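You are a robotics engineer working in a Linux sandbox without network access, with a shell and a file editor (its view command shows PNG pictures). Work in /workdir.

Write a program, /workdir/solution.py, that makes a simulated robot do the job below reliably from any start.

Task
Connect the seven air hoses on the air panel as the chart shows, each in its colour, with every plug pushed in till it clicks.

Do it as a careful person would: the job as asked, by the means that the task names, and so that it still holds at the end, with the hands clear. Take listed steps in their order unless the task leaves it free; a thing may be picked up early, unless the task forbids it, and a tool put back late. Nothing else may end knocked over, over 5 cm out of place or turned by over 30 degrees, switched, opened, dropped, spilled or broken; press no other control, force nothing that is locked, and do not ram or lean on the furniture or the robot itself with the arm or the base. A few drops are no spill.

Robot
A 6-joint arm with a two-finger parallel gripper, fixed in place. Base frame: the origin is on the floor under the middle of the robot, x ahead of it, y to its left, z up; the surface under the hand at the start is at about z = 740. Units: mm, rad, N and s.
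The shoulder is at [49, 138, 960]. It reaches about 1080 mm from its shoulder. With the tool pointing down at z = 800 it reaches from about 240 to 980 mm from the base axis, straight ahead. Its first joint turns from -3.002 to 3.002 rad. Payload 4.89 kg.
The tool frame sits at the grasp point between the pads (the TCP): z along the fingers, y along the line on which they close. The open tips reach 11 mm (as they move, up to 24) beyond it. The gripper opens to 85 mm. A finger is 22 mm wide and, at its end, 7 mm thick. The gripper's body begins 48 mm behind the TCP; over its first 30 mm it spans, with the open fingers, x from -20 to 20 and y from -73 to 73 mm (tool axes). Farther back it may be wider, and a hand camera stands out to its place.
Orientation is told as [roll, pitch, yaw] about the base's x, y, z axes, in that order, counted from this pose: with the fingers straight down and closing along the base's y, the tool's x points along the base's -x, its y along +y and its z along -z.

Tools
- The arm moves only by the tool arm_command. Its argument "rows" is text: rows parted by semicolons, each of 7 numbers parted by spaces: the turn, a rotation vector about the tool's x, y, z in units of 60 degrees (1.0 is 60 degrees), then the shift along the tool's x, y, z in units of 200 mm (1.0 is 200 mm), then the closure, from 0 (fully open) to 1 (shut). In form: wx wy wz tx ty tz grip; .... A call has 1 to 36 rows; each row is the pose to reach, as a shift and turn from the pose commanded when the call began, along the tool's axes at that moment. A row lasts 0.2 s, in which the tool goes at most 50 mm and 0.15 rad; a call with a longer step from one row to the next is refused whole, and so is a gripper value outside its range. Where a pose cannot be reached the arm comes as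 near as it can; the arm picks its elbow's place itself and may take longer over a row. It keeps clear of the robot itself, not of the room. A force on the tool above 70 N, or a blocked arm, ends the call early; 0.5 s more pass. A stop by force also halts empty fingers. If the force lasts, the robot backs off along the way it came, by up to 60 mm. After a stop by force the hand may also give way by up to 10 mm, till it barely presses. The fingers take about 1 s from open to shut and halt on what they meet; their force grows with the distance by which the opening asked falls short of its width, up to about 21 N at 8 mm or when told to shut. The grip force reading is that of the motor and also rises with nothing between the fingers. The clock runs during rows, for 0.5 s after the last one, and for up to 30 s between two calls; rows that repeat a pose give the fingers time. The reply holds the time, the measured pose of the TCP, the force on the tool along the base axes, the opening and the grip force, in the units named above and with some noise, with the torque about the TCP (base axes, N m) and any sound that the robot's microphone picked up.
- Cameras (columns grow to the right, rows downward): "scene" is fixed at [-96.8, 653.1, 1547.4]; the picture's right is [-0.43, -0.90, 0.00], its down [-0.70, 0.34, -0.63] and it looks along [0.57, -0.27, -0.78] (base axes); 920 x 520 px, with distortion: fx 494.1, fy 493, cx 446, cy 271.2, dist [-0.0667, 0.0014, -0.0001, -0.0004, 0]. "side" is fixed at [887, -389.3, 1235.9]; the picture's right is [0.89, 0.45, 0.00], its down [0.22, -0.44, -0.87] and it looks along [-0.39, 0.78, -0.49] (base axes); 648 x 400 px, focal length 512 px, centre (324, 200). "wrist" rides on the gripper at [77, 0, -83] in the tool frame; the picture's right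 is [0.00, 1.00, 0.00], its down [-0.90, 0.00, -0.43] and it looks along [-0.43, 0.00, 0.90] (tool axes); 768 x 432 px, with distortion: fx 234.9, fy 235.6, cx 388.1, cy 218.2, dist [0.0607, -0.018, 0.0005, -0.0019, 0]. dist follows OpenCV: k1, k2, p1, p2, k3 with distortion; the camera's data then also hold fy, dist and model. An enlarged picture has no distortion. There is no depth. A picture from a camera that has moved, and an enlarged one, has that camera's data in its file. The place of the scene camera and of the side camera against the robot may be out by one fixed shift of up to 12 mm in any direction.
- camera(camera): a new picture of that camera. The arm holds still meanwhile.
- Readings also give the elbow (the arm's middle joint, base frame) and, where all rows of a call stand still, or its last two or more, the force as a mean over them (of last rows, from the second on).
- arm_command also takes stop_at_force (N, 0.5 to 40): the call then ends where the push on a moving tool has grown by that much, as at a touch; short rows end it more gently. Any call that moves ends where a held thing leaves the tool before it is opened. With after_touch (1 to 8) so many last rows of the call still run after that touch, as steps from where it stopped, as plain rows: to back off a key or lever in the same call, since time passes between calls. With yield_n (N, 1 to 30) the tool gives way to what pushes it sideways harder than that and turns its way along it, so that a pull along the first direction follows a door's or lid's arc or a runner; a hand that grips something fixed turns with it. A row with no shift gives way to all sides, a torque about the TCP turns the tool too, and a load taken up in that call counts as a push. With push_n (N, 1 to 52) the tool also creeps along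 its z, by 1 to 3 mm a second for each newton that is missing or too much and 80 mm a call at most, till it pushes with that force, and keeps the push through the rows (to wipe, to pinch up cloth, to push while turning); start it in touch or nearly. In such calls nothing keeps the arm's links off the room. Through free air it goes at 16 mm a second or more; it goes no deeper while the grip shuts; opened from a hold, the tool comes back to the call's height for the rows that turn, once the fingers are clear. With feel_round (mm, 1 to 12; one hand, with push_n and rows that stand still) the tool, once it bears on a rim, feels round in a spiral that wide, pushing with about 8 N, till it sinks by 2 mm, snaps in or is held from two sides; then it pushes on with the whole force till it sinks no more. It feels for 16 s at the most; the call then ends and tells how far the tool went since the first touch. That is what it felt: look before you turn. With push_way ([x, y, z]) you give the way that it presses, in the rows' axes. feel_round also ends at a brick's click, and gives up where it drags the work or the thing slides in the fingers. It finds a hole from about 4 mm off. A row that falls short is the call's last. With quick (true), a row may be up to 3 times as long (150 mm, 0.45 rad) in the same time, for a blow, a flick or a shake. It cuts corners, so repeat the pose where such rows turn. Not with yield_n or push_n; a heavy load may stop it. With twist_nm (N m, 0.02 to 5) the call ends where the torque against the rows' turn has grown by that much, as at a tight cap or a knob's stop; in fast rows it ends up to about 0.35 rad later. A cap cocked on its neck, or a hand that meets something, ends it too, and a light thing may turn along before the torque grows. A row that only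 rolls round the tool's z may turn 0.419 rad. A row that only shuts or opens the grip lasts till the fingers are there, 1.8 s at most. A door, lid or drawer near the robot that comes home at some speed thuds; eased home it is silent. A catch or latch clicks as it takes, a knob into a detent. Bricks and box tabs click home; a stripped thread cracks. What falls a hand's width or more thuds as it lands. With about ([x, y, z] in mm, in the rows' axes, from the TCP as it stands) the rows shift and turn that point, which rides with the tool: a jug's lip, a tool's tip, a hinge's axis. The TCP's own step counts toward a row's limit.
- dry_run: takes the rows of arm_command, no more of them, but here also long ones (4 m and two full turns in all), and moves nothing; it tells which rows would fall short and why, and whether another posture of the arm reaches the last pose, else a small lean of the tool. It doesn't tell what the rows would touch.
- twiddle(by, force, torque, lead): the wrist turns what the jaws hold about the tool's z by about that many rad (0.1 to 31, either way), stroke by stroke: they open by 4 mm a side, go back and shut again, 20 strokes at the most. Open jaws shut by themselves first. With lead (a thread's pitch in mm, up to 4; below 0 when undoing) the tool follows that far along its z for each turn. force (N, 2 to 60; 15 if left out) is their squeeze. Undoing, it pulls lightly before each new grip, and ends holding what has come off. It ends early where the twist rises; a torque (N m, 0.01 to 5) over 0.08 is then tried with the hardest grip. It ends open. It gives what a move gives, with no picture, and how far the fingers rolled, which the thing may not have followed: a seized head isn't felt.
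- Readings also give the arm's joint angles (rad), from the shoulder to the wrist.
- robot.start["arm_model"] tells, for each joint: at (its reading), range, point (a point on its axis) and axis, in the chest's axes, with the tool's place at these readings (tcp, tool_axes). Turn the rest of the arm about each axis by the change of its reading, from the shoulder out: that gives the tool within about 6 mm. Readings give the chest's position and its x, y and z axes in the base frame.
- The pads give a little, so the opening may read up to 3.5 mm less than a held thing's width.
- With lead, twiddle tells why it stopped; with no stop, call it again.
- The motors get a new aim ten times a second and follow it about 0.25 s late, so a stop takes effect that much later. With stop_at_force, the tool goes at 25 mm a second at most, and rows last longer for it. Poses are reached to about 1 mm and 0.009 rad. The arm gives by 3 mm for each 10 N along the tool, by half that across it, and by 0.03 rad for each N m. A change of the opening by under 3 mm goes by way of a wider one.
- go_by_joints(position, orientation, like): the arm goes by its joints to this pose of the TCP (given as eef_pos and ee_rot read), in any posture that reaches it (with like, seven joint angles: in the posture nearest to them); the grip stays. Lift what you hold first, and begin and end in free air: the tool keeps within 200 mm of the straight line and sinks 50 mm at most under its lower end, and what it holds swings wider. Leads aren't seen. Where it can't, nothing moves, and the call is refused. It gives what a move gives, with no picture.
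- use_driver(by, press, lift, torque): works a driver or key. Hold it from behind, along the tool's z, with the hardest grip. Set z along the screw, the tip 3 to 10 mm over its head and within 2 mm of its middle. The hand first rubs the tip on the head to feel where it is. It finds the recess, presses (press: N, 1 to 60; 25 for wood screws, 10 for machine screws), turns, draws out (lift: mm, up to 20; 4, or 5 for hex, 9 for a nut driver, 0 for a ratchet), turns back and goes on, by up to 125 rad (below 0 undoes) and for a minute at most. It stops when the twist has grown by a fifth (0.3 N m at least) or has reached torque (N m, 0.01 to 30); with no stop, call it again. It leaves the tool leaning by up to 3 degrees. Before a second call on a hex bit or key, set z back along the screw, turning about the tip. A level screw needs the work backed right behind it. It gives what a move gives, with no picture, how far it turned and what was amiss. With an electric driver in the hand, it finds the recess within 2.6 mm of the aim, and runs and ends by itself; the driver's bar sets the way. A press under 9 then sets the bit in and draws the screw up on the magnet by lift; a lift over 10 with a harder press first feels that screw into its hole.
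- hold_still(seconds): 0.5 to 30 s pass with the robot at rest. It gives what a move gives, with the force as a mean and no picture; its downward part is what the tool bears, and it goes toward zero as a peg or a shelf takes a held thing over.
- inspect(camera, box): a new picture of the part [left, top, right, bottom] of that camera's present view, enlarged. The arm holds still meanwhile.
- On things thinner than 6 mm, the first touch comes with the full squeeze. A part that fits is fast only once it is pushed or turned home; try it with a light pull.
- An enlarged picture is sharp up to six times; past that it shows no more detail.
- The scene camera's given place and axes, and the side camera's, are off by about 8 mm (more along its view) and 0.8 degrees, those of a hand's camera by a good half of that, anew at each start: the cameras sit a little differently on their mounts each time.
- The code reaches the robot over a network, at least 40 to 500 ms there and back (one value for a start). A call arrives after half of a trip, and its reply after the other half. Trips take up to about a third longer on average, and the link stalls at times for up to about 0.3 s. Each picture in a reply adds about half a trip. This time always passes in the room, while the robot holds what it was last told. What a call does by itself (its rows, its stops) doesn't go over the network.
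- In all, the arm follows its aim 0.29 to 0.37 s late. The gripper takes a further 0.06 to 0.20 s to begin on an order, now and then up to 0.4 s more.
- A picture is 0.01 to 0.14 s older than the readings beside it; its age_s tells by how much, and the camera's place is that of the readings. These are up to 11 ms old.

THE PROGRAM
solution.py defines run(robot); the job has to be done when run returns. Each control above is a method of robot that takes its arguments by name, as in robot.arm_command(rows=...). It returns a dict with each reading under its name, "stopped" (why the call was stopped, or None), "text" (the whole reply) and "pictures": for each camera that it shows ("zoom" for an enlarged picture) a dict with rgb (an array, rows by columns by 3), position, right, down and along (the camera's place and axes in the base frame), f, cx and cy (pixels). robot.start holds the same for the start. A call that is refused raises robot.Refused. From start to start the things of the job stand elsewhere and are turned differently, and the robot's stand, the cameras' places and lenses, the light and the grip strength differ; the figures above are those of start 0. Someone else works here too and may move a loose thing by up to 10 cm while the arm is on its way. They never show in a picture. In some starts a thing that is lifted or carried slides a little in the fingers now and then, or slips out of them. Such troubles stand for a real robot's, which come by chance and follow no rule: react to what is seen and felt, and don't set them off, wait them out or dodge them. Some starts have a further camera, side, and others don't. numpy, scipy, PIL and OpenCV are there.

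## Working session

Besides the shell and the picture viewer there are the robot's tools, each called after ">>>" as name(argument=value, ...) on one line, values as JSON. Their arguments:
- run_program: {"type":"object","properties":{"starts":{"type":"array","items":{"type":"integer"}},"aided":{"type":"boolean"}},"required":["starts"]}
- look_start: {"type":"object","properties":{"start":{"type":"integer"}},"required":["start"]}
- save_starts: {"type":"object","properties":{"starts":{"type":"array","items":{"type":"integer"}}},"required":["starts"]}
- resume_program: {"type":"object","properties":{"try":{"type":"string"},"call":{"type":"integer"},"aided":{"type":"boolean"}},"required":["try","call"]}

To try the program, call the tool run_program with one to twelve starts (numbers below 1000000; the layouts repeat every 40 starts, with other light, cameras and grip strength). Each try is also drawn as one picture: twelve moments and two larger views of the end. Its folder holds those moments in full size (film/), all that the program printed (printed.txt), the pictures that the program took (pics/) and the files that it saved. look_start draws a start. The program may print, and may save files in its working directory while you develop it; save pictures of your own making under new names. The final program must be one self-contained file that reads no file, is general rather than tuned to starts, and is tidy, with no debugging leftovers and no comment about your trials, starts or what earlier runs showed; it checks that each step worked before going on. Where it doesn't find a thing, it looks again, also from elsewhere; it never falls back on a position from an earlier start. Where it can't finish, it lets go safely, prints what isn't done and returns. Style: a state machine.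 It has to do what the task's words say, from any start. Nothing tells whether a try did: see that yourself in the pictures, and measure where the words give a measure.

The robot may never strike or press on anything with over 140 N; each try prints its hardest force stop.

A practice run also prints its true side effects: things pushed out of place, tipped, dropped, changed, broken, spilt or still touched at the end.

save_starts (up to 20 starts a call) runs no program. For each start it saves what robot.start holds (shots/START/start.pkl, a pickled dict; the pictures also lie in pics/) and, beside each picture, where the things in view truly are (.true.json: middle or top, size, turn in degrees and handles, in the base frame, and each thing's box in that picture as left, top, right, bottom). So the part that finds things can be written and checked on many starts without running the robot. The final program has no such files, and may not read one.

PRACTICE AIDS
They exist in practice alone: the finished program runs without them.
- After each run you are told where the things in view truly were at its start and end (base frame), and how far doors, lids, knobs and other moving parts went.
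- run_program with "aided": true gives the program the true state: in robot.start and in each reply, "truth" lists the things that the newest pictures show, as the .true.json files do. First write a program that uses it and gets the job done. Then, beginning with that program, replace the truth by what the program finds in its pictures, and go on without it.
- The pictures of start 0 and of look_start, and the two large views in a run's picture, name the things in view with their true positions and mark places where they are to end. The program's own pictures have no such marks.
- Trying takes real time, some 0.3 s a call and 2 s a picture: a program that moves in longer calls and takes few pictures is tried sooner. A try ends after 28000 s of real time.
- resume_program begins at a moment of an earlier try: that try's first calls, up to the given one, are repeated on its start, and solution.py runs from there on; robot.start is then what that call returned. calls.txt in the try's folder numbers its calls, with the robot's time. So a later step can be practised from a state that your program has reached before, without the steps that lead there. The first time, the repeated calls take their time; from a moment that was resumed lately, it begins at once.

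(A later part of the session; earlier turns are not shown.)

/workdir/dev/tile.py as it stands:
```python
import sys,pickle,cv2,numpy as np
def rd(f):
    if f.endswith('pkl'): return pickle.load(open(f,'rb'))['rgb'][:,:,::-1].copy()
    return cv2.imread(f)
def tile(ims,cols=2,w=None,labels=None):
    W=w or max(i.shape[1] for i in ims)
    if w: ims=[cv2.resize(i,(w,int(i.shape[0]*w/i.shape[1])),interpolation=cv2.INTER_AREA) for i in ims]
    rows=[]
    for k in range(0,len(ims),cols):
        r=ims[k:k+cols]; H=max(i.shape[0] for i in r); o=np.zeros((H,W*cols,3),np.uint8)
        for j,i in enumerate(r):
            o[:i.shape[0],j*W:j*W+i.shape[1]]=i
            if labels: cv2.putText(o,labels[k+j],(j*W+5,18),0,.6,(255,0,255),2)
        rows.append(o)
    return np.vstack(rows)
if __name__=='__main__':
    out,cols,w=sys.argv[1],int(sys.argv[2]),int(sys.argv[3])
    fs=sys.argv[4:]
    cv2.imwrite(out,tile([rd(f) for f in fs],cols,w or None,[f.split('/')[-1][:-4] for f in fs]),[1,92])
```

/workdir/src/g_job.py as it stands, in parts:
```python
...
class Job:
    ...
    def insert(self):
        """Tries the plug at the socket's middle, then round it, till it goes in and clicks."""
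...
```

>>> run_program(starts=[113,114,116,118,119,120,128,129,155,157])

```text
start 113: the program ran to its end; ended at 883 s after 423 calls; force stops 0; side effects: none; picture: runs/029_start113/film.png
truly, at the start (base frame, mm): blue air hose middle [441.0, 597.0, 744.0]; blue hose plug middle [500.0, 519.0, 747.0], turned 144.0 degrees; blue hose plug middle [528.0, 552.0, 747.0], turned 139.0 degrees; yellow air hose middle [951.0, 93.0, 746.0]; yellow hose plug middle [860.0, 78.0, 747.0], turned -52.0 degrees; yellow hose plug middle [858.0, 150.0, 747.0], turned -162.0 degrees; blue air hose middle [824.0, -55.0, 744.0]; blue hose plug middle [745.0, 4.0, 747.0], turned 134.0 degrees; blue hose plug middle [779.0, 32.0, 747.0], turned 131.0 degrees; yellow air hose middle [325.0, 475.0, 744.0]; yellow hose plug middle [365.0, 385.0, 747.0], turned 135.0 degrees; yellow hose plug middle [400.0, 411.0, 747.0], turned 120.0 degrees; yellow air hose middle [497.0, 656.0, 744.0]; yellow hose plug middle [555.0, 576.0, 747.0], turned 147.0 degrees; yellow hose plug middle [584.0, 609.0, 747.0], turned 132.0 degrees; blue air hose middle [992.0, 74.0, 744.0]
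truly, at the end (base frame, mm): blue air hose middle [785.0, 260.0, 872.0]; blue hose plug middle [782.0, 332.0, 801.0], turned 123.0 degrees; blue hose plug middle [720.0, 245.0, 797.0], turned -135.0 degrees; yellow air hose middle [680.0, 352.0, 866.0]; yellow hose plug middle [686.0, 428.0, 802.0], turned -55.0 degrees; yellow hose plug middle [615.0, 349.0, 797.0], turned -131.0 degrees; blue air hose middle [628.0, 386.0, 874.0]; blue hose plug middle [540.0, 424.0, 797.0], turned 51.0 degrees; blue hose plug middle [710.0, 404.0, 802.0], turned -55.0 degrees; yellow air hose middle [647.0, 374.0, 882.0]; yellow hose plug middle [570.0, 395.0, 798.0], turned 17.0 degrees; yellow hose plug middle [734.0, 380.0, 801.0], turned 125.0 degrees; yellow air hose middle [788.0, 270.0, 870.0]; yellow hose plug middle [758.0, 356.0, 802.0], turned 126.0 degrees; yellow hose plug middle [747.0, 218.0, 797.0], turned -88.0 degrees; blue air hose middle [629.0, 366.0, 855.0]

start 114: the program ran to its end; ended at 968 s after 439 calls; force stops 0; side effects: none; picture: runs/029_start114/film.png
truly, at the start (base frame, mm): blue air hose middle [296.0, 692.0, 744.0]; blue hose plug middle [351.0, 611.0, 747.0], turned 142.0 degrees; blue hose plug middle [381.0, 643.0, 747.0], turned 136.0 degrees; yellow air hose middle [769.0, 112.0, 744.0]; yellow hose plug middle [711.0, 191.0, 747.0], turned 120.0 degrees; yellow hose plug middle [751.0, 208.0, 747.0], turned 109.0 degrees; blue air hose middle [734.0, 27.0, 744.0]; blue hose plug middle [660.0, 92.0, 747.0], turned 129.0 degrees; blue hose plug middle [696.0, 117.0, 747.0], turned 127.0 degrees; yellow air hose middle [164.0, 568.0, 744.0]; yellow hose plug middle [206.0, 479.0, 747.0], turned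 137.0 degrees; yellow hose plug middle [240.0, 506.0, 747.0], turned 121.0 degrees; yellow air hose middle [428.0, 778.0, 744.0]; yellow hose plug middle [436.0, 679.0, 747.0], turned 116.0 degrees; yellow hose plug middle [478.0, 693.0, 747.0], turned 101.0 degrees; blue air hose middle [894.0, 228.0, 744.0]
truly, at the end (base frame, mm): blue air hose middle [641.0, 329.0, 874.0]; blue hose plug middle [641.0, 403.0, 802.0], turned 126.0 degrees; blue hose plug middle [579.0, 315.0, 797.0], turned -80.0 degrees; yellow air hose middle [533.0, 425.0, 872.0]; yellow hose plug middle [474.0, 420.0, 797.0], turned 42.0 degrees; yellow hose plug middle [544.0, 499.0, 801.0], turned -55.0 degrees; blue air hose middle [487.0, 461.0, 878.0]; blue hose plug middle [399.0, 495.0, 797.0], turned 37.0 degrees; blue hose plug middle [569.0, 475.0, 801.0], turned -55.0 degrees; yellow air hose middle [622.0, 349.0, 885.0]; yellow hose plug middle [605.0, 288.0, 797.0], turned 38.0 degrees; yellow hose plug middle [617.0, 427.0, 801.0], turned 125.0 degrees; yellow air hose middle [519.0, 431.0, 877.0]; yellow hose plug middle [592.0, 451.0, 802.0], turned 126.0 degrees; yellow hose plug middle [429.0, 465.0, 797.0], turned -136.0 degrees; blue air hose middle [500.0, 428.0, 869.0]

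start 116: the program ran to its end; ended at 936 s after 474 calls; force stops 0; side effects: none; picture: runs/029_start116/film.png
truly, at the start (base frame, mm): blue air hose middle [459.0, 525.0, 744.0]; blue hose plug middle [517.0, 447.0, 747.0], turned 144.0 degrees; blue hose plug middle [546.0, 480.0, 747.0], turned 138.0 degrees; yellow air hose middle [925.0, -20.0, 744.0]; yellow hose plug middle [842.0, 31.0, 747.0], turned 142.0 degrees; yellow hose plug middle [873.0, 62.0, 747.0], turned 131.0 degrees; blue air hose middle [824.0, -79.0, 744.0]; blue hose plug middle [739.0, -29.0, 747.0], turned 141.0 degrees; blue hose plug middle [769.0, 3.0, 747.0], turned 138.0 degrees; yellow air hose middle [310.0, 461.0, 745.0]; yellow hose plug middle [349.0, 370.0, 747.0], turned 158.0 degrees; yellow hose plug middle [383.0, 397.0, 747.0], turned -54.0 degrees; yellow air hose middle [644.0, 646.0, 744.0]; yellow hose plug middle [667.0, 550.0, 747.0], turned 125.0 degrees; yellow hose plug middle [706.0, 569.0, 747.0], turned 109.0 degrees; blue air hose middle [1037.0, 91.0, 744.0]
truly, at the end (base frame, mm): blue air hose middle [781.0, 189.0, 875.0]; blue hose plug middle [782.0, 262.0, 801.0], turned 125.0 degrees; blue hose plug middle [720.0, 175.0, 798.0], turned -126.0 degrees; yellow air hose middle [692.0, 282.0, 843.0]; yellow hose plug middle [615.0, 279.0, 797.0], turned 105.0 degrees; yellow hose plug middle [686.0, 358.0, 801.0], turned -8.0 degrees; blue air hose middle [629.0, 319.0, 875.0]; blue hose plug middle [540.0, 354.0, 797.0], turned 38.0 degrees; blue hose plug middle [710.0, 334.0, 801.0], turned -55.0 degrees; yellow air hose middle [647.0, 306.0, 882.0]; yellow hose plug middle [570.0, 324.0, 797.0], turned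 45.0 degrees; yellow hose plug middle [734.0, 310.0, 801.0], turned 126.0 degrees; yellow air hose middle [763.0, 205.0, 885.0]; yellow hose plug middle [747.0, 147.0, 797.0], turned 19.0 degrees; yellow hose plug middle [758.0, 286.0, 801.0], turned 134.0 degrees; blue air hose middle [675.0, 286.0, 880.0]

start 118: the program ran to its end; ended at 775 s after 425 calls; force stops 0; side effects: none; picture: runs/029_start118/film.png
truly, at the start (base frame, mm): blue air hose middle [294.0, 647.0, 744.0]; blue hose plug middle [332.0, 557.0, 747.0], turned 131.0 degrees; blue hose plug middle [368.0, 582.0, 747.0], turned 125.0 degrees; yellow air hose middle [806.0, 45.0, 744.0]; yellow hose plug middle [718.0, 87.0, 747.0], turned 148.0 degrees; yellow hose plug middle [745.0, 122.0, 747.0], turned 137.0 degrees; blue air hose middle [751.0, -17.0, 744.0]; blue hose plug middle [658.0, 15.0, 747.0], turned 152.0 degrees; blue hose plug middle [681.0, 52.0, 747.0], turned 149.0 degrees; yellow air hose middle [180.0, 511.0, 744.0]; yellow hose plug middle [226.0, 423.0, 747.0], turned 139.0 degrees; yellow hose plug middle [260.0, 452.0, 747.0], turned 124.0 degrees; yellow air hose middle [370.0, 716.0, 744.0]; yellow hose plug middle [406.0, 624.0, 747.0], turned 133.0 degrees; yellow hose plug middle [442.0, 649.0, 747.0], turned 117.0 degrees; blue air hose middle [892.0, 118.0, 744.0]
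truly, at the end (base frame, mm): blue air hose middle [643.0, 263.0, 874.0]; blue hose plug middle [641.0, 332.0, 801.0], turned 126.0 degrees; blue hose plug middle [579.0, 245.0, 797.0], turned -141.0 degrees; yellow air hose middle [537.0, 353.0, 872.0]; yellow hose plug middle [474.0, 349.0, 798.0], turned 35.0 degrees; yellow hose plug middle [545.0, 428.0, 801.0], turned -57.0 degrees; blue air hose middle [487.0, 389.0, 872.0]; blue hose plug middle [399.0, 424.0, 797.0], turned 45.0 degrees; blue hose plug middle [568.0, 404.0, 801.0], turned -55.0 degrees; yellow air hose middle [507.0, 378.0, 882.0]; yellow hose plug middle [429.0, 395.0, 797.0], turned 42.0 degrees; yellow hose plug middle [593.0, 380.0, 802.0], turned 128.0 degrees; yellow air hose middle [644.0, 271.0, 872.0]; yellow hose plug middle [617.0, 356.0, 801.0], turned 126.0 degrees; yellow hose plug middle [606.0, 218.0, 797.0], turned -106.0 degrees; blue air hose middle [529.0, 356.0, 881.0]

start 119: the program ran to its end; ended at 804 s after 434 calls; force stops 0; side effects: none; picture: runs/029_start119/film.png
truly, at the start (base frame, mm): blue air hose middle [345.0, 713.0, 744.0]; blue hose plug middle [401.0, 632.0, 747.0], turned 142.0 degrees; blue hose plug middle [430.0, 665.0, 747.0], turned 137.0 degrees; yellow air hose middle [819.0, 125.0, 744.0]; yellow hose plug middle [771.0, 210.0, 747.0], turned 113.0 degrees; yellow hose plug middle [814.0, 223.0, 747.0], turned 102.0 degrees; blue air hose middle [746.0, 45.0, 744.0]; blue hose plug middle [690.0, 125.0, 747.0], turned 116.0 degrees; blue hose plug middle [731.0, 142.0, 747.0], turned 113.0 degrees; yellow air hose middle [220.0, 557.0, 744.0]; yellow hose plug middle [278.0, 478.0, 747.0], turned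 148.0 degrees; yellow hose plug middle [307.0, 511.0, 747.0], turned 132.0 degrees; yellow air hose middle [476.0, 777.0, 744.0]; yellow hose plug middle [557.0, 721.0, 747.0], turned 166.0 degrees; yellow hose plug middle [573.0, 761.0, 747.0], turned 151.0 degrees; blue air hose middle [902.0, 235.0, 744.0]
truly, at the end (base frame, mm): blue air hose middle [673.0, 372.0, 882.0]; blue hose plug middle [676.0, 438.0, 802.0], turned 126.0 degrees; blue hose plug middle [614.0, 351.0, 797.0], turned -121.0 degrees; yellow air hose middle [572.0, 461.0, 871.0]; yellow hose plug middle [509.0, 456.0, 797.0], turned 45.0 degrees; yellow hose plug middle [580.0, 534.0, 801.0], turned -55.0 degrees; blue air hose middle [522.0, 497.0, 878.0]; blue hose plug middle [434.0, 530.0, 797.0], turned 45.0 degrees; blue hose plug middle [604.0, 510.0, 802.0], turned -55.0 degrees; yellow air hose middle [656.0, 384.0, 886.0]; yellow hose plug middle [640.0, 324.0, 798.0], turned 45.0 degrees; yellow hose plug middle [652.0, 462.0, 801.0], turned 126.0 degrees; yellow air hose middle [555.0, 468.0, 879.0]; yellow hose plug middle [628.0, 486.0, 801.0], turned 126.0 degrees; yellow hose plug middle [464.0, 501.0, 797.0], turned -165.0 degrees; blue air hose middle [531.0, 463.0, 865.0]

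start 120: the program ran to its end; ended at 774 s after 434 calls; force stops 0; side effects: none; picture: runs/029_start120/film.png
truly, at the start (base frame, mm): blue air hose middle [221.0, 602.0, 745.0]; blue hose plug middle [314.0, 576.0, 747.0], turned -99.0 degrees; blue hose plug middle [319.0, 619.0, 747.0], turned 160.0 degrees; yellow air hose middle [780.0, 110.0, 744.0]; yellow hose plug middle [689.0, 144.0, 747.0], turned 125.0 degrees; yellow hose plug middle [713.0, 182.0, 747.0], turned 129.0 degrees; blue air hose middle [657.0, 7.0, 744.0]; blue hose plug middle [576.0, 63.0, 747.0], turned 137.0 degrees; blue hose plug middle [608.0, 93.0, 747.0], turned 134.0 degrees; yellow air hose middle [96.0, 529.0, 744.0]; yellow hose plug middle [173.0, 463.0, 747.0], turned 165.0 degrees; yellow hose plug middle [188.0, 504.0, 747.0], turned 140.0 degrees; yellow air hose middle [425.0, 688.0, 744.0]; yellow hose plug middle [515.0, 648.0, 747.0], turned 177.0 degrees; yellow hose plug middle [524.0, 691.0, 747.0], turned 162.0 degrees; blue air hose middle [841.0, 145.0, 744.0]
truly, at the end (base frame, mm): blue air hose middle [589.0, 304.0, 884.0]; blue hose plug middle [543.0, 280.0, 797.0], turned 47.0 degrees; blue hose plug middle [605.0, 368.0, 801.0], turned 132.0 degrees; yellow air hose middle [469.0, 412.0, 889.0]; yellow hose plug middle [439.0, 385.0, 797.0], turned -109.0 degrees; yellow hose plug middle [509.0, 464.0, 802.0], turned -55.0 degrees; blue air hose middle [486.0, 395.0, 882.0]; blue hose plug middle [503.0, 320.0, 798.0], turned -76.0 degrees; blue hose plug middle [485.0, 487.0, 801.0], turned -60.0 degrees; yellow air hose middle [482.0, 383.0, 856.0]; yellow hose plug middle [393.0, 430.0, 797.0], turned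 16.0 degrees; yellow hose plug middle [557.0, 416.0, 801.0], turned 126.0 degrees; yellow air hose middle [621.0, 307.0, 842.0]; yellow hose plug middle [581.0, 392.0, 802.0], turned 126.0 degrees; yellow hose plug middle [570.0, 253.0, 797.0], turned -102.0 degrees; blue air hose middle [456.0, 436.0, 878.0]

start 128: the program ran to its end; ended at 749 s after 431 calls; force stops 0; side effects: none; picture: runs/029_start128/film.png
truly, at the start (base frame, mm): blue air hose middle [336.0, 634.0, 744.0]; blue hose plug middle [395.0, 555.0, 747.0], turned 144.0 degrees; blue hose plug middle [423.0, 589.0, 747.0], turned 139.0 degrees; yellow air hose middle [825.0, 54.0, 744.0]; yellow hose plug middle [754.0, 121.0, 747.0], turned 130.0 degrees; yellow hose plug middle [791.0, 146.0, 747.0], turned 119.0 degrees; blue air hose middle [694.0, -12.0, 744.0]; blue hose plug middle [631.0, 63.0, 747.0], turned 121.0 degrees; blue hose plug middle [670.0, 83.0, 747.0], turned 118.0 degrees; yellow air hose middle [242.0, 536.0, 744.0]; yellow hose plug middle [270.0, 441.0, 747.0], turned 128.0 degrees; yellow hose plug middle [308.0, 463.0, 747.0], turned 113.0 degrees; yellow air hose middle [392.0, 701.0, 744.0]; yellow hose plug middle [447.0, 619.0, 747.0], turned 146.0 degrees; yellow hose plug middle [477.0, 652.0, 747.0], turned 130.0 degrees; blue air hose middle [870.0, 135.0, 744.0]
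truly, at the end (base frame, mm): blue air hose middle [677.0, 298.0, 875.0]; blue hose plug middle [676.0, 368.0, 802.0], turned 126.0 degrees; blue hose plug middle [614.0, 281.0, 797.0], turned -109.0 degrees; yellow air hose middle [571.0, 392.0, 873.0]; yellow hose plug middle [509.0, 385.0, 797.0], turned 79.0 degrees; yellow hose plug middle [580.0, 464.0, 801.0], turned -56.0 degrees; blue air hose middle [568.0, 394.0, 884.0]; blue hose plug middle [574.0, 319.0, 797.0], turned 20.0 degrees; blue hose plug middle [556.0, 488.0, 801.0], turned -55.0 degrees; yellow air hose middle [545.0, 418.0, 882.0]; yellow hose plug middle [464.0, 431.0, 797.0], turned 45.0 degrees; yellow hose plug middle [628.0, 416.0, 801.0], turned 126.0 degrees; yellow air hose middle [680.0, 306.0, 873.0]; yellow hose plug middle [652.0, 392.0, 802.0], turned 126.0 degrees; yellow hose plug middle [641.0, 254.0, 797.0], turned -137.0 degrees; blue air hose middle [515.0, 448.0, 880.0]

start 129: the program ran to its end; ended at 878 s after 425 calls; force stops 0; side effects: none; picture: runs/029_start129/film.png
truly, at the start (base frame, mm): blue air hose middle [411.0, 537.0, 744.0]; blue hose plug middle [441.0, 443.0, 747.0], turned 125.0 degrees; blue hose plug middle [479.0, 466.0, 747.0], turned 120.0 degrees; yellow air hose middle [883.0, -99.0, 744.0]; yellow hose plug middle [825.0, -20.0, 747.0], turned 119.0 degrees; yellow hose plug middle [866.0, -3.0, 747.0], turned 109.0 degrees; blue air hose middle [780.0, -118.0, 744.0]; blue hose plug middle [713.0, -45.0, 747.0], turned 123.0 degrees; blue hose plug middle [752.0, -24.0, 747.0], turned 121.0 degrees; yellow air hose middle [259.0, 355.0, 744.0]; yellow hose plug middle [336.0, 294.0, 747.0], turned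 164.0 degrees; yellow hose plug middle [355.0, 334.0, 747.0], turned 148.0 degrees; yellow air hose middle [494.0, 571.0, 744.0]; yellow hose plug middle [550.0, 490.0, 747.0], turned 146.0 degrees; yellow hose plug middle [579.0, 522.0, 747.0], turned 130.0 degrees; blue air hose middle [988.0, 88.0, 744.0]
truly, at the end (base frame, mm): blue air hose middle [749.0, 157.0, 874.0]; blue hose plug middle [747.0, 227.0, 801.0], turned 126.0 degrees; blue hose plug middle [685.0, 139.0, 798.0], turned -137.0 degrees; yellow air hose middle [577.0, 310.0, 858.0]; yellow hose plug middle [650.0, 323.0, 801.0], turned -55.0 degrees; yellow hose plug middle [580.0, 244.0, 797.0], turned -15.0 degrees; blue air hose middle [589.0, 288.0, 881.0]; blue hose plug middle [505.0, 319.0, 797.0], turned -14.0 degrees; blue hose plug middle [675.0, 299.0, 802.0], turned -55.0 degrees; yellow air hose middle [611.0, 277.0, 879.0]; yellow hose plug middle [534.0, 289.0, 797.0], turned -135.0 degrees; yellow hose plug middle [698.0, 275.0, 801.0], turned 126.0 degrees; yellow air hose middle [750.0, 164.0, 873.0]; yellow hose plug middle [723.0, 251.0, 801.0], turned 126.0 degrees; yellow hose plug middle [712.0, 112.0, 797.0], turned -102.0 degrees; blue air hose middle [601.0, 257.0, 870.0]

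start 155: the program ran to its end; ended at 1108 s after 494 calls; force stops 0; side effects: none; picture: runs/029_start155/film.png
truly, at the start (base frame, mm): blue air hose middle [532.0, 609.0, 744.0]; blue hose plug middle [572.0, 519.0, 747.0], turned 131.0 degrees; blue hose plug middle [607.0, 545.0, 747.0], turned 126.0 degrees; yellow air hose middle [1012.0, 48.0, 744.0]; yellow hose plug middle [922.0, 86.0, 747.0], turned 150.0 degrees; yellow hose plug middle [948.0, 122.0, 747.0], turned 140.0 degrees; blue air hose middle [943.0, -34.0, 744.0]; blue hose plug middle [855.0, 8.0, 747.0], turned 145.0 degrees; blue hose plug middle [882.0, 43.0, 747.0], turned 142.0 degrees; yellow air hose middle [388.0, 490.0, 744.0]; yellow hose plug middle [423.0, 398.0, 747.0], turned 132.0 degrees; yellow hose plug middle [459.0, 422.0, 747.0], turned 117.0 degrees; yellow air hose middle [671.0, 725.0, 744.0]; yellow hose plug middle [722.0, 641.0, 747.0], turned 143.0 degrees; yellow hose plug middle [754.0, 671.0, 747.0], turned 127.0 degrees; blue air hose middle [1065.0, 103.0, 744.0]
truly, at the end (base frame, mm): blue air hose middle [849.0, 259.0, 877.0]; blue hose plug middle [853.0, 332.0, 801.0], turned 126.0 degrees; blue hose plug middle [791.0, 244.0, 797.0], turned -143.0 degrees; yellow air hose middle [761.0, 351.0, 845.0]; yellow hose plug middle [686.0, 350.0, 798.0], turned 71.0 degrees; yellow hose plug middle [756.0, 429.0, 801.0], turned -54.0 degrees; blue air hose middle [776.0, 356.0, 855.0]; blue hose plug middle [751.0, 284.0, 797.0], turned 47.0 degrees; blue hose plug middle [733.0, 453.0, 801.0], turned -55.0 degrees; yellow air hose middle [828.0, 278.0, 887.0]; yellow hose plug middle [818.0, 218.0, 798.0], turned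 32.0 degrees; yellow hose plug middle [829.0, 356.0, 801.0], turned 125.0 degrees; yellow air hose middle [725.0, 356.0, 876.0]; yellow hose plug middle [805.0, 380.0, 801.0], turned -175.0 degrees; yellow hose plug middle [641.0, 395.0, 797.0], turned 167.0 degrees; blue air hose middle [698.0, 377.0, 861.0]

start 157: the program ran to its end; ended at 889 s after 422 calls; force stops 0; side effects: none; picture: runs/029_start157/film.png
truly, at the start (base frame, mm): blue air hose middle [353.0, 519.0, 745.0]; blue hose plug middle [412.0, 457.0, 747.0], turned -23.0 degrees; blue hose plug middle [456.0, 483.0, 747.0], turned 169.0 degrees; yellow air hose middle [835.0, 1.0, 744.0]; yellow hose plug middle [746.0, 42.0, 747.0], turned 148.0 degrees; yellow hose plug middle [773.0, 77.0, 747.0], turned 138.0 degrees; blue air hose middle [798.0, -58.0, 744.0]; blue hose plug middle [701.0, -48.0, 747.0], turned 165.0 degrees; blue hose plug middle [715.0, -7.0, 747.0], turned 162.0 degrees; yellow air hose middle [250.0, 361.0, 744.0]; yellow hose plug middle [334.0, 309.0, 747.0], turned 171.0 degrees; yellow hose plug middle [348.0, 351.0, 747.0], turned 154.0 degrees; yellow air hose middle [470.0, 619.0, 744.0]; yellow hose plug middle [496.0, 524.0, 747.0], turned 127.0 degrees; yellow hose plug middle [535.0, 545.0, 747.0], turned 111.0 degrees; blue air hose middle [956.0, 225.0, 744.0]
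truly, at the end (base frame, mm): blue air hose middle [693.0, 198.0, 885.0]; blue hose plug middle [649.0, 174.0, 797.0], turned 45.0 degrees; blue hose plug middle [711.0, 262.0, 802.0], turned 126.0 degrees; yellow air hose middle [607.0, 282.0, 870.0]; yellow hose plug middle [544.0, 279.0, 797.0], turned 38.0 degrees; yellow hose plug middle [615.0, 358.0, 801.0], turned -55.0 degrees; blue air hose middle [612.0, 285.0, 878.0]; blue hose plug middle [610.0, 214.0, 797.0], turned 37.0 degrees; blue hose plug middle [591.0, 382.0, 802.0], turned -55.0 degrees; yellow air hose middle [580.0, 311.0, 882.0]; yellow hose plug middle [499.0, 324.0, 797.0], turned 44.0 degrees; yellow hose plug middle [663.0, 310.0, 801.0], turned 126.0 degrees; yellow air hose middle [728.0, 203.0, 839.0]; yellow hose plug middle [687.0, 286.0, 801.0], turned 126.0 degrees; yellow hose plug middle [676.0, 147.0, 797.0], turned -89.0 degrees; blue air hose middle [554.0, 325.0, 878.0]
```

```bash
cd /workdir; for r in runs/029_*; do echo "== $r: $(cat $r/printed.txt | tr '\n' '|')"; done; ls runs/029_start113 runs/029_start113/film; ls runs/029_start113/pics | tail -12; tail -5 runs/029_start113/calls.txt
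```

```text
== runs/029_start113: 
== runs/029_start114: 
== runs/029_start116: 
== runs/029_start118: 
== runs/029_start119: 
== runs/029_start120: 
== runs/029_start128: 
== runs/029_start129: 
== runs/029_start155: 
== runs/029_start157: 
runs/029_start113:
calls.txt
film
film.png
pics
printed.txt
solution.py

runs/029_start113/film:
00_0s.png
01_44s.png
02_71s.png
03_105s.png
04_153s.png
05_201s.png
06_285s.png
07_358s.png
08_497s.png
09_694s.png
10_771s.png
11_883s.png
445_zoom.json
445_zoom.png
447_zoom.json
447_zoom.png
468_zoom.json
468_zoom.png
470_zoom.json
470_zoom.png
472_zoom.json
472_zoom.png
474_zoom.json
474_zoom.png
419 875.8 s arm_command
420 876.1 s inspect
421 879.0 s arm_command
422 879.3 s inspect
423 882.4 s arm_command
```

View /workdir/runs/029_start113/film.png

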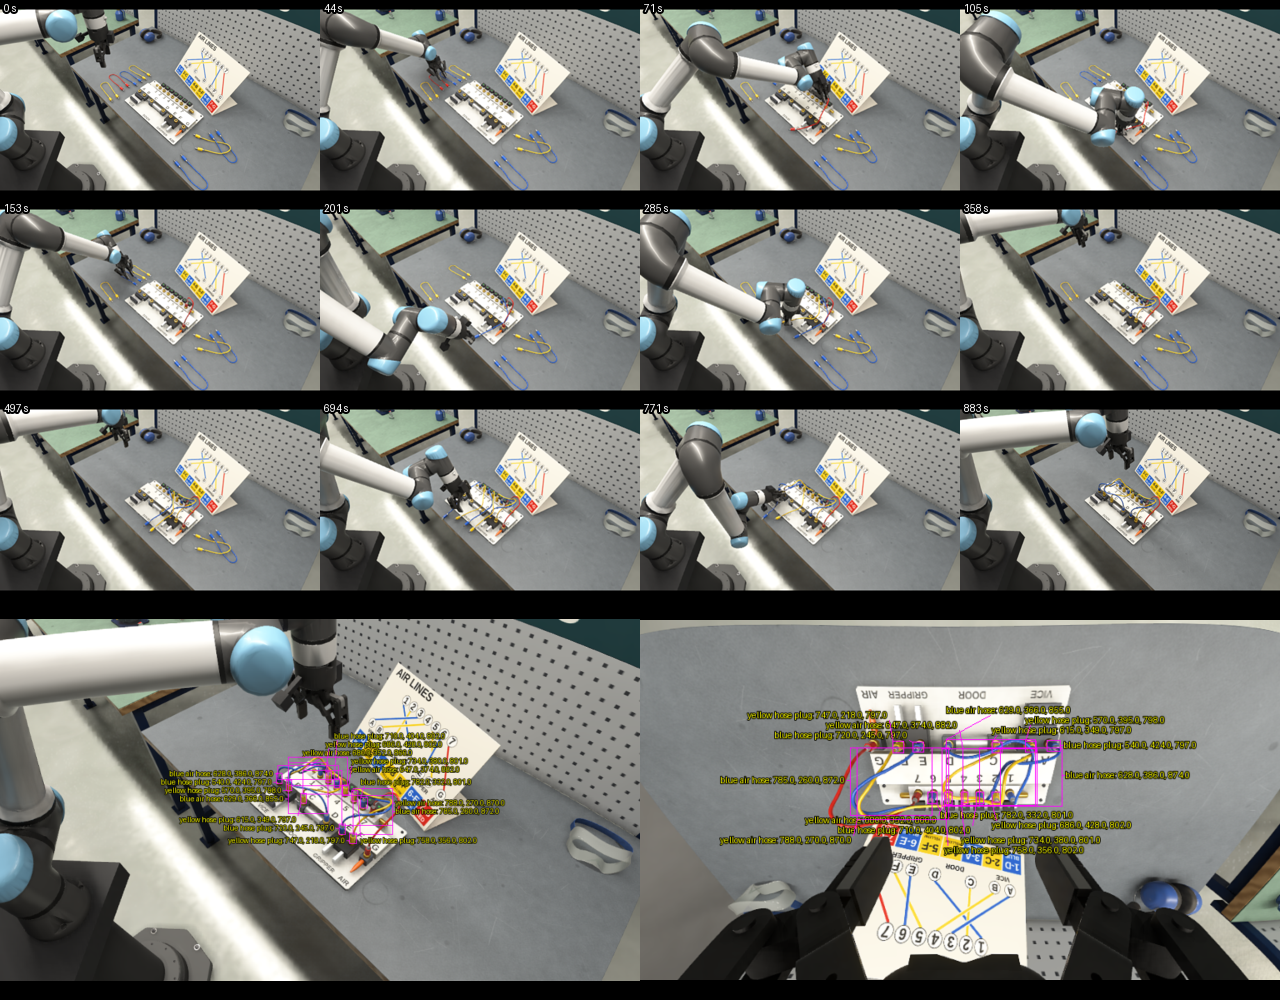

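```bash
cd /workdir && cat > /tmp/fin.py <<'EOF'
import cv2,glob,sys,numpy as np
sys.path.insert(0,'/workdir/dev')
from tile import tile
runs=sorted(glob.glob(f'/workdir/runs/{sys.argv[1]}_*')); k=int(sys.argv[2]) if len(sys.argv)>2 else -4
ims=[];labs=[]
for r in runs:
    z=sorted(glob.glob(r+'/pics/*_zoom.png'),key=lambda f:int(f.split('/')[-1].split('_')[0]))[k]
    ims.append(cv2.imread(z)[::-1,::-1].copy()); labs.append(r.split('/')[-1])
cv2.imwrite('/workdir/view/a.jpg',tile(ims,3,660,labs),[1,90])
EOF
python3 /tmp/fin.py 029; python3 - <<'EOF'
import numpy as np
E={113:[(782,332,720,245),(686,428,615,349),(540,424,710,404),(570,395,734,380),(758,356,747,218)],
114:[(641,403,579,315),(474,420,544,499),(399,495,569,475),(605,288,617,427),(592,451,429,465)],
116:[(782,262,720,175),(615,279,686,358),(540,354,710,334),(570,324,734,310),(747,147,758,286)],
118:[(641,332,579,245),(474,349,545,428),(399,424,568,404),(429,395,593,380),(617,356,606,218)],
119:[(676,438,614,351),(509,456,580,534),(434,530,604,510),(640,324,652,462),(628,486,464,501)],
120:[(543,280,605,368),(439,385,509,464),(503,320,485,487),(393,430,557,416),(581,392,570,253)],
128:[(676,368,614,281),(509,385,580,464),(574,319,556,488),(464,431,628,416),(652,392,641,254)],
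129:[(747,227,685,139),(650,323,580,244),(505,319,675,299),(534,289,698,275),(723,251,712,112)],
155:[(853,332,791,244),(686,350,756,429),(751,284,733,453),(818,218,829,356),(805,380,641,395)],
157:[(649,174,711,262),(544,279,615,358),(610,214,591,382),(499,324,663,310),(687,286,676,147)]}
for k,v in E.items(): print(k,[round(float(np.hypot(a-c,b-d))) for a,b,c,d in v])
EOF
```

```text
113 [107, 106, 171, 165, 138]
114 [108, 106, 171, 140, 164]
116 [107, 106, 171, 165, 139]
118 [107, 106, 170, 165, 138]
119 [107, 105, 171, 139, 165]
120 [108, 106, 168, 165, 139]
128 [107, 106, 170, 165, 138]
129 [108, 106, 171, 165, 139]
155 [108, 106, 170, 138, 165]
157 [108, 106, 169, 165, 139]
```

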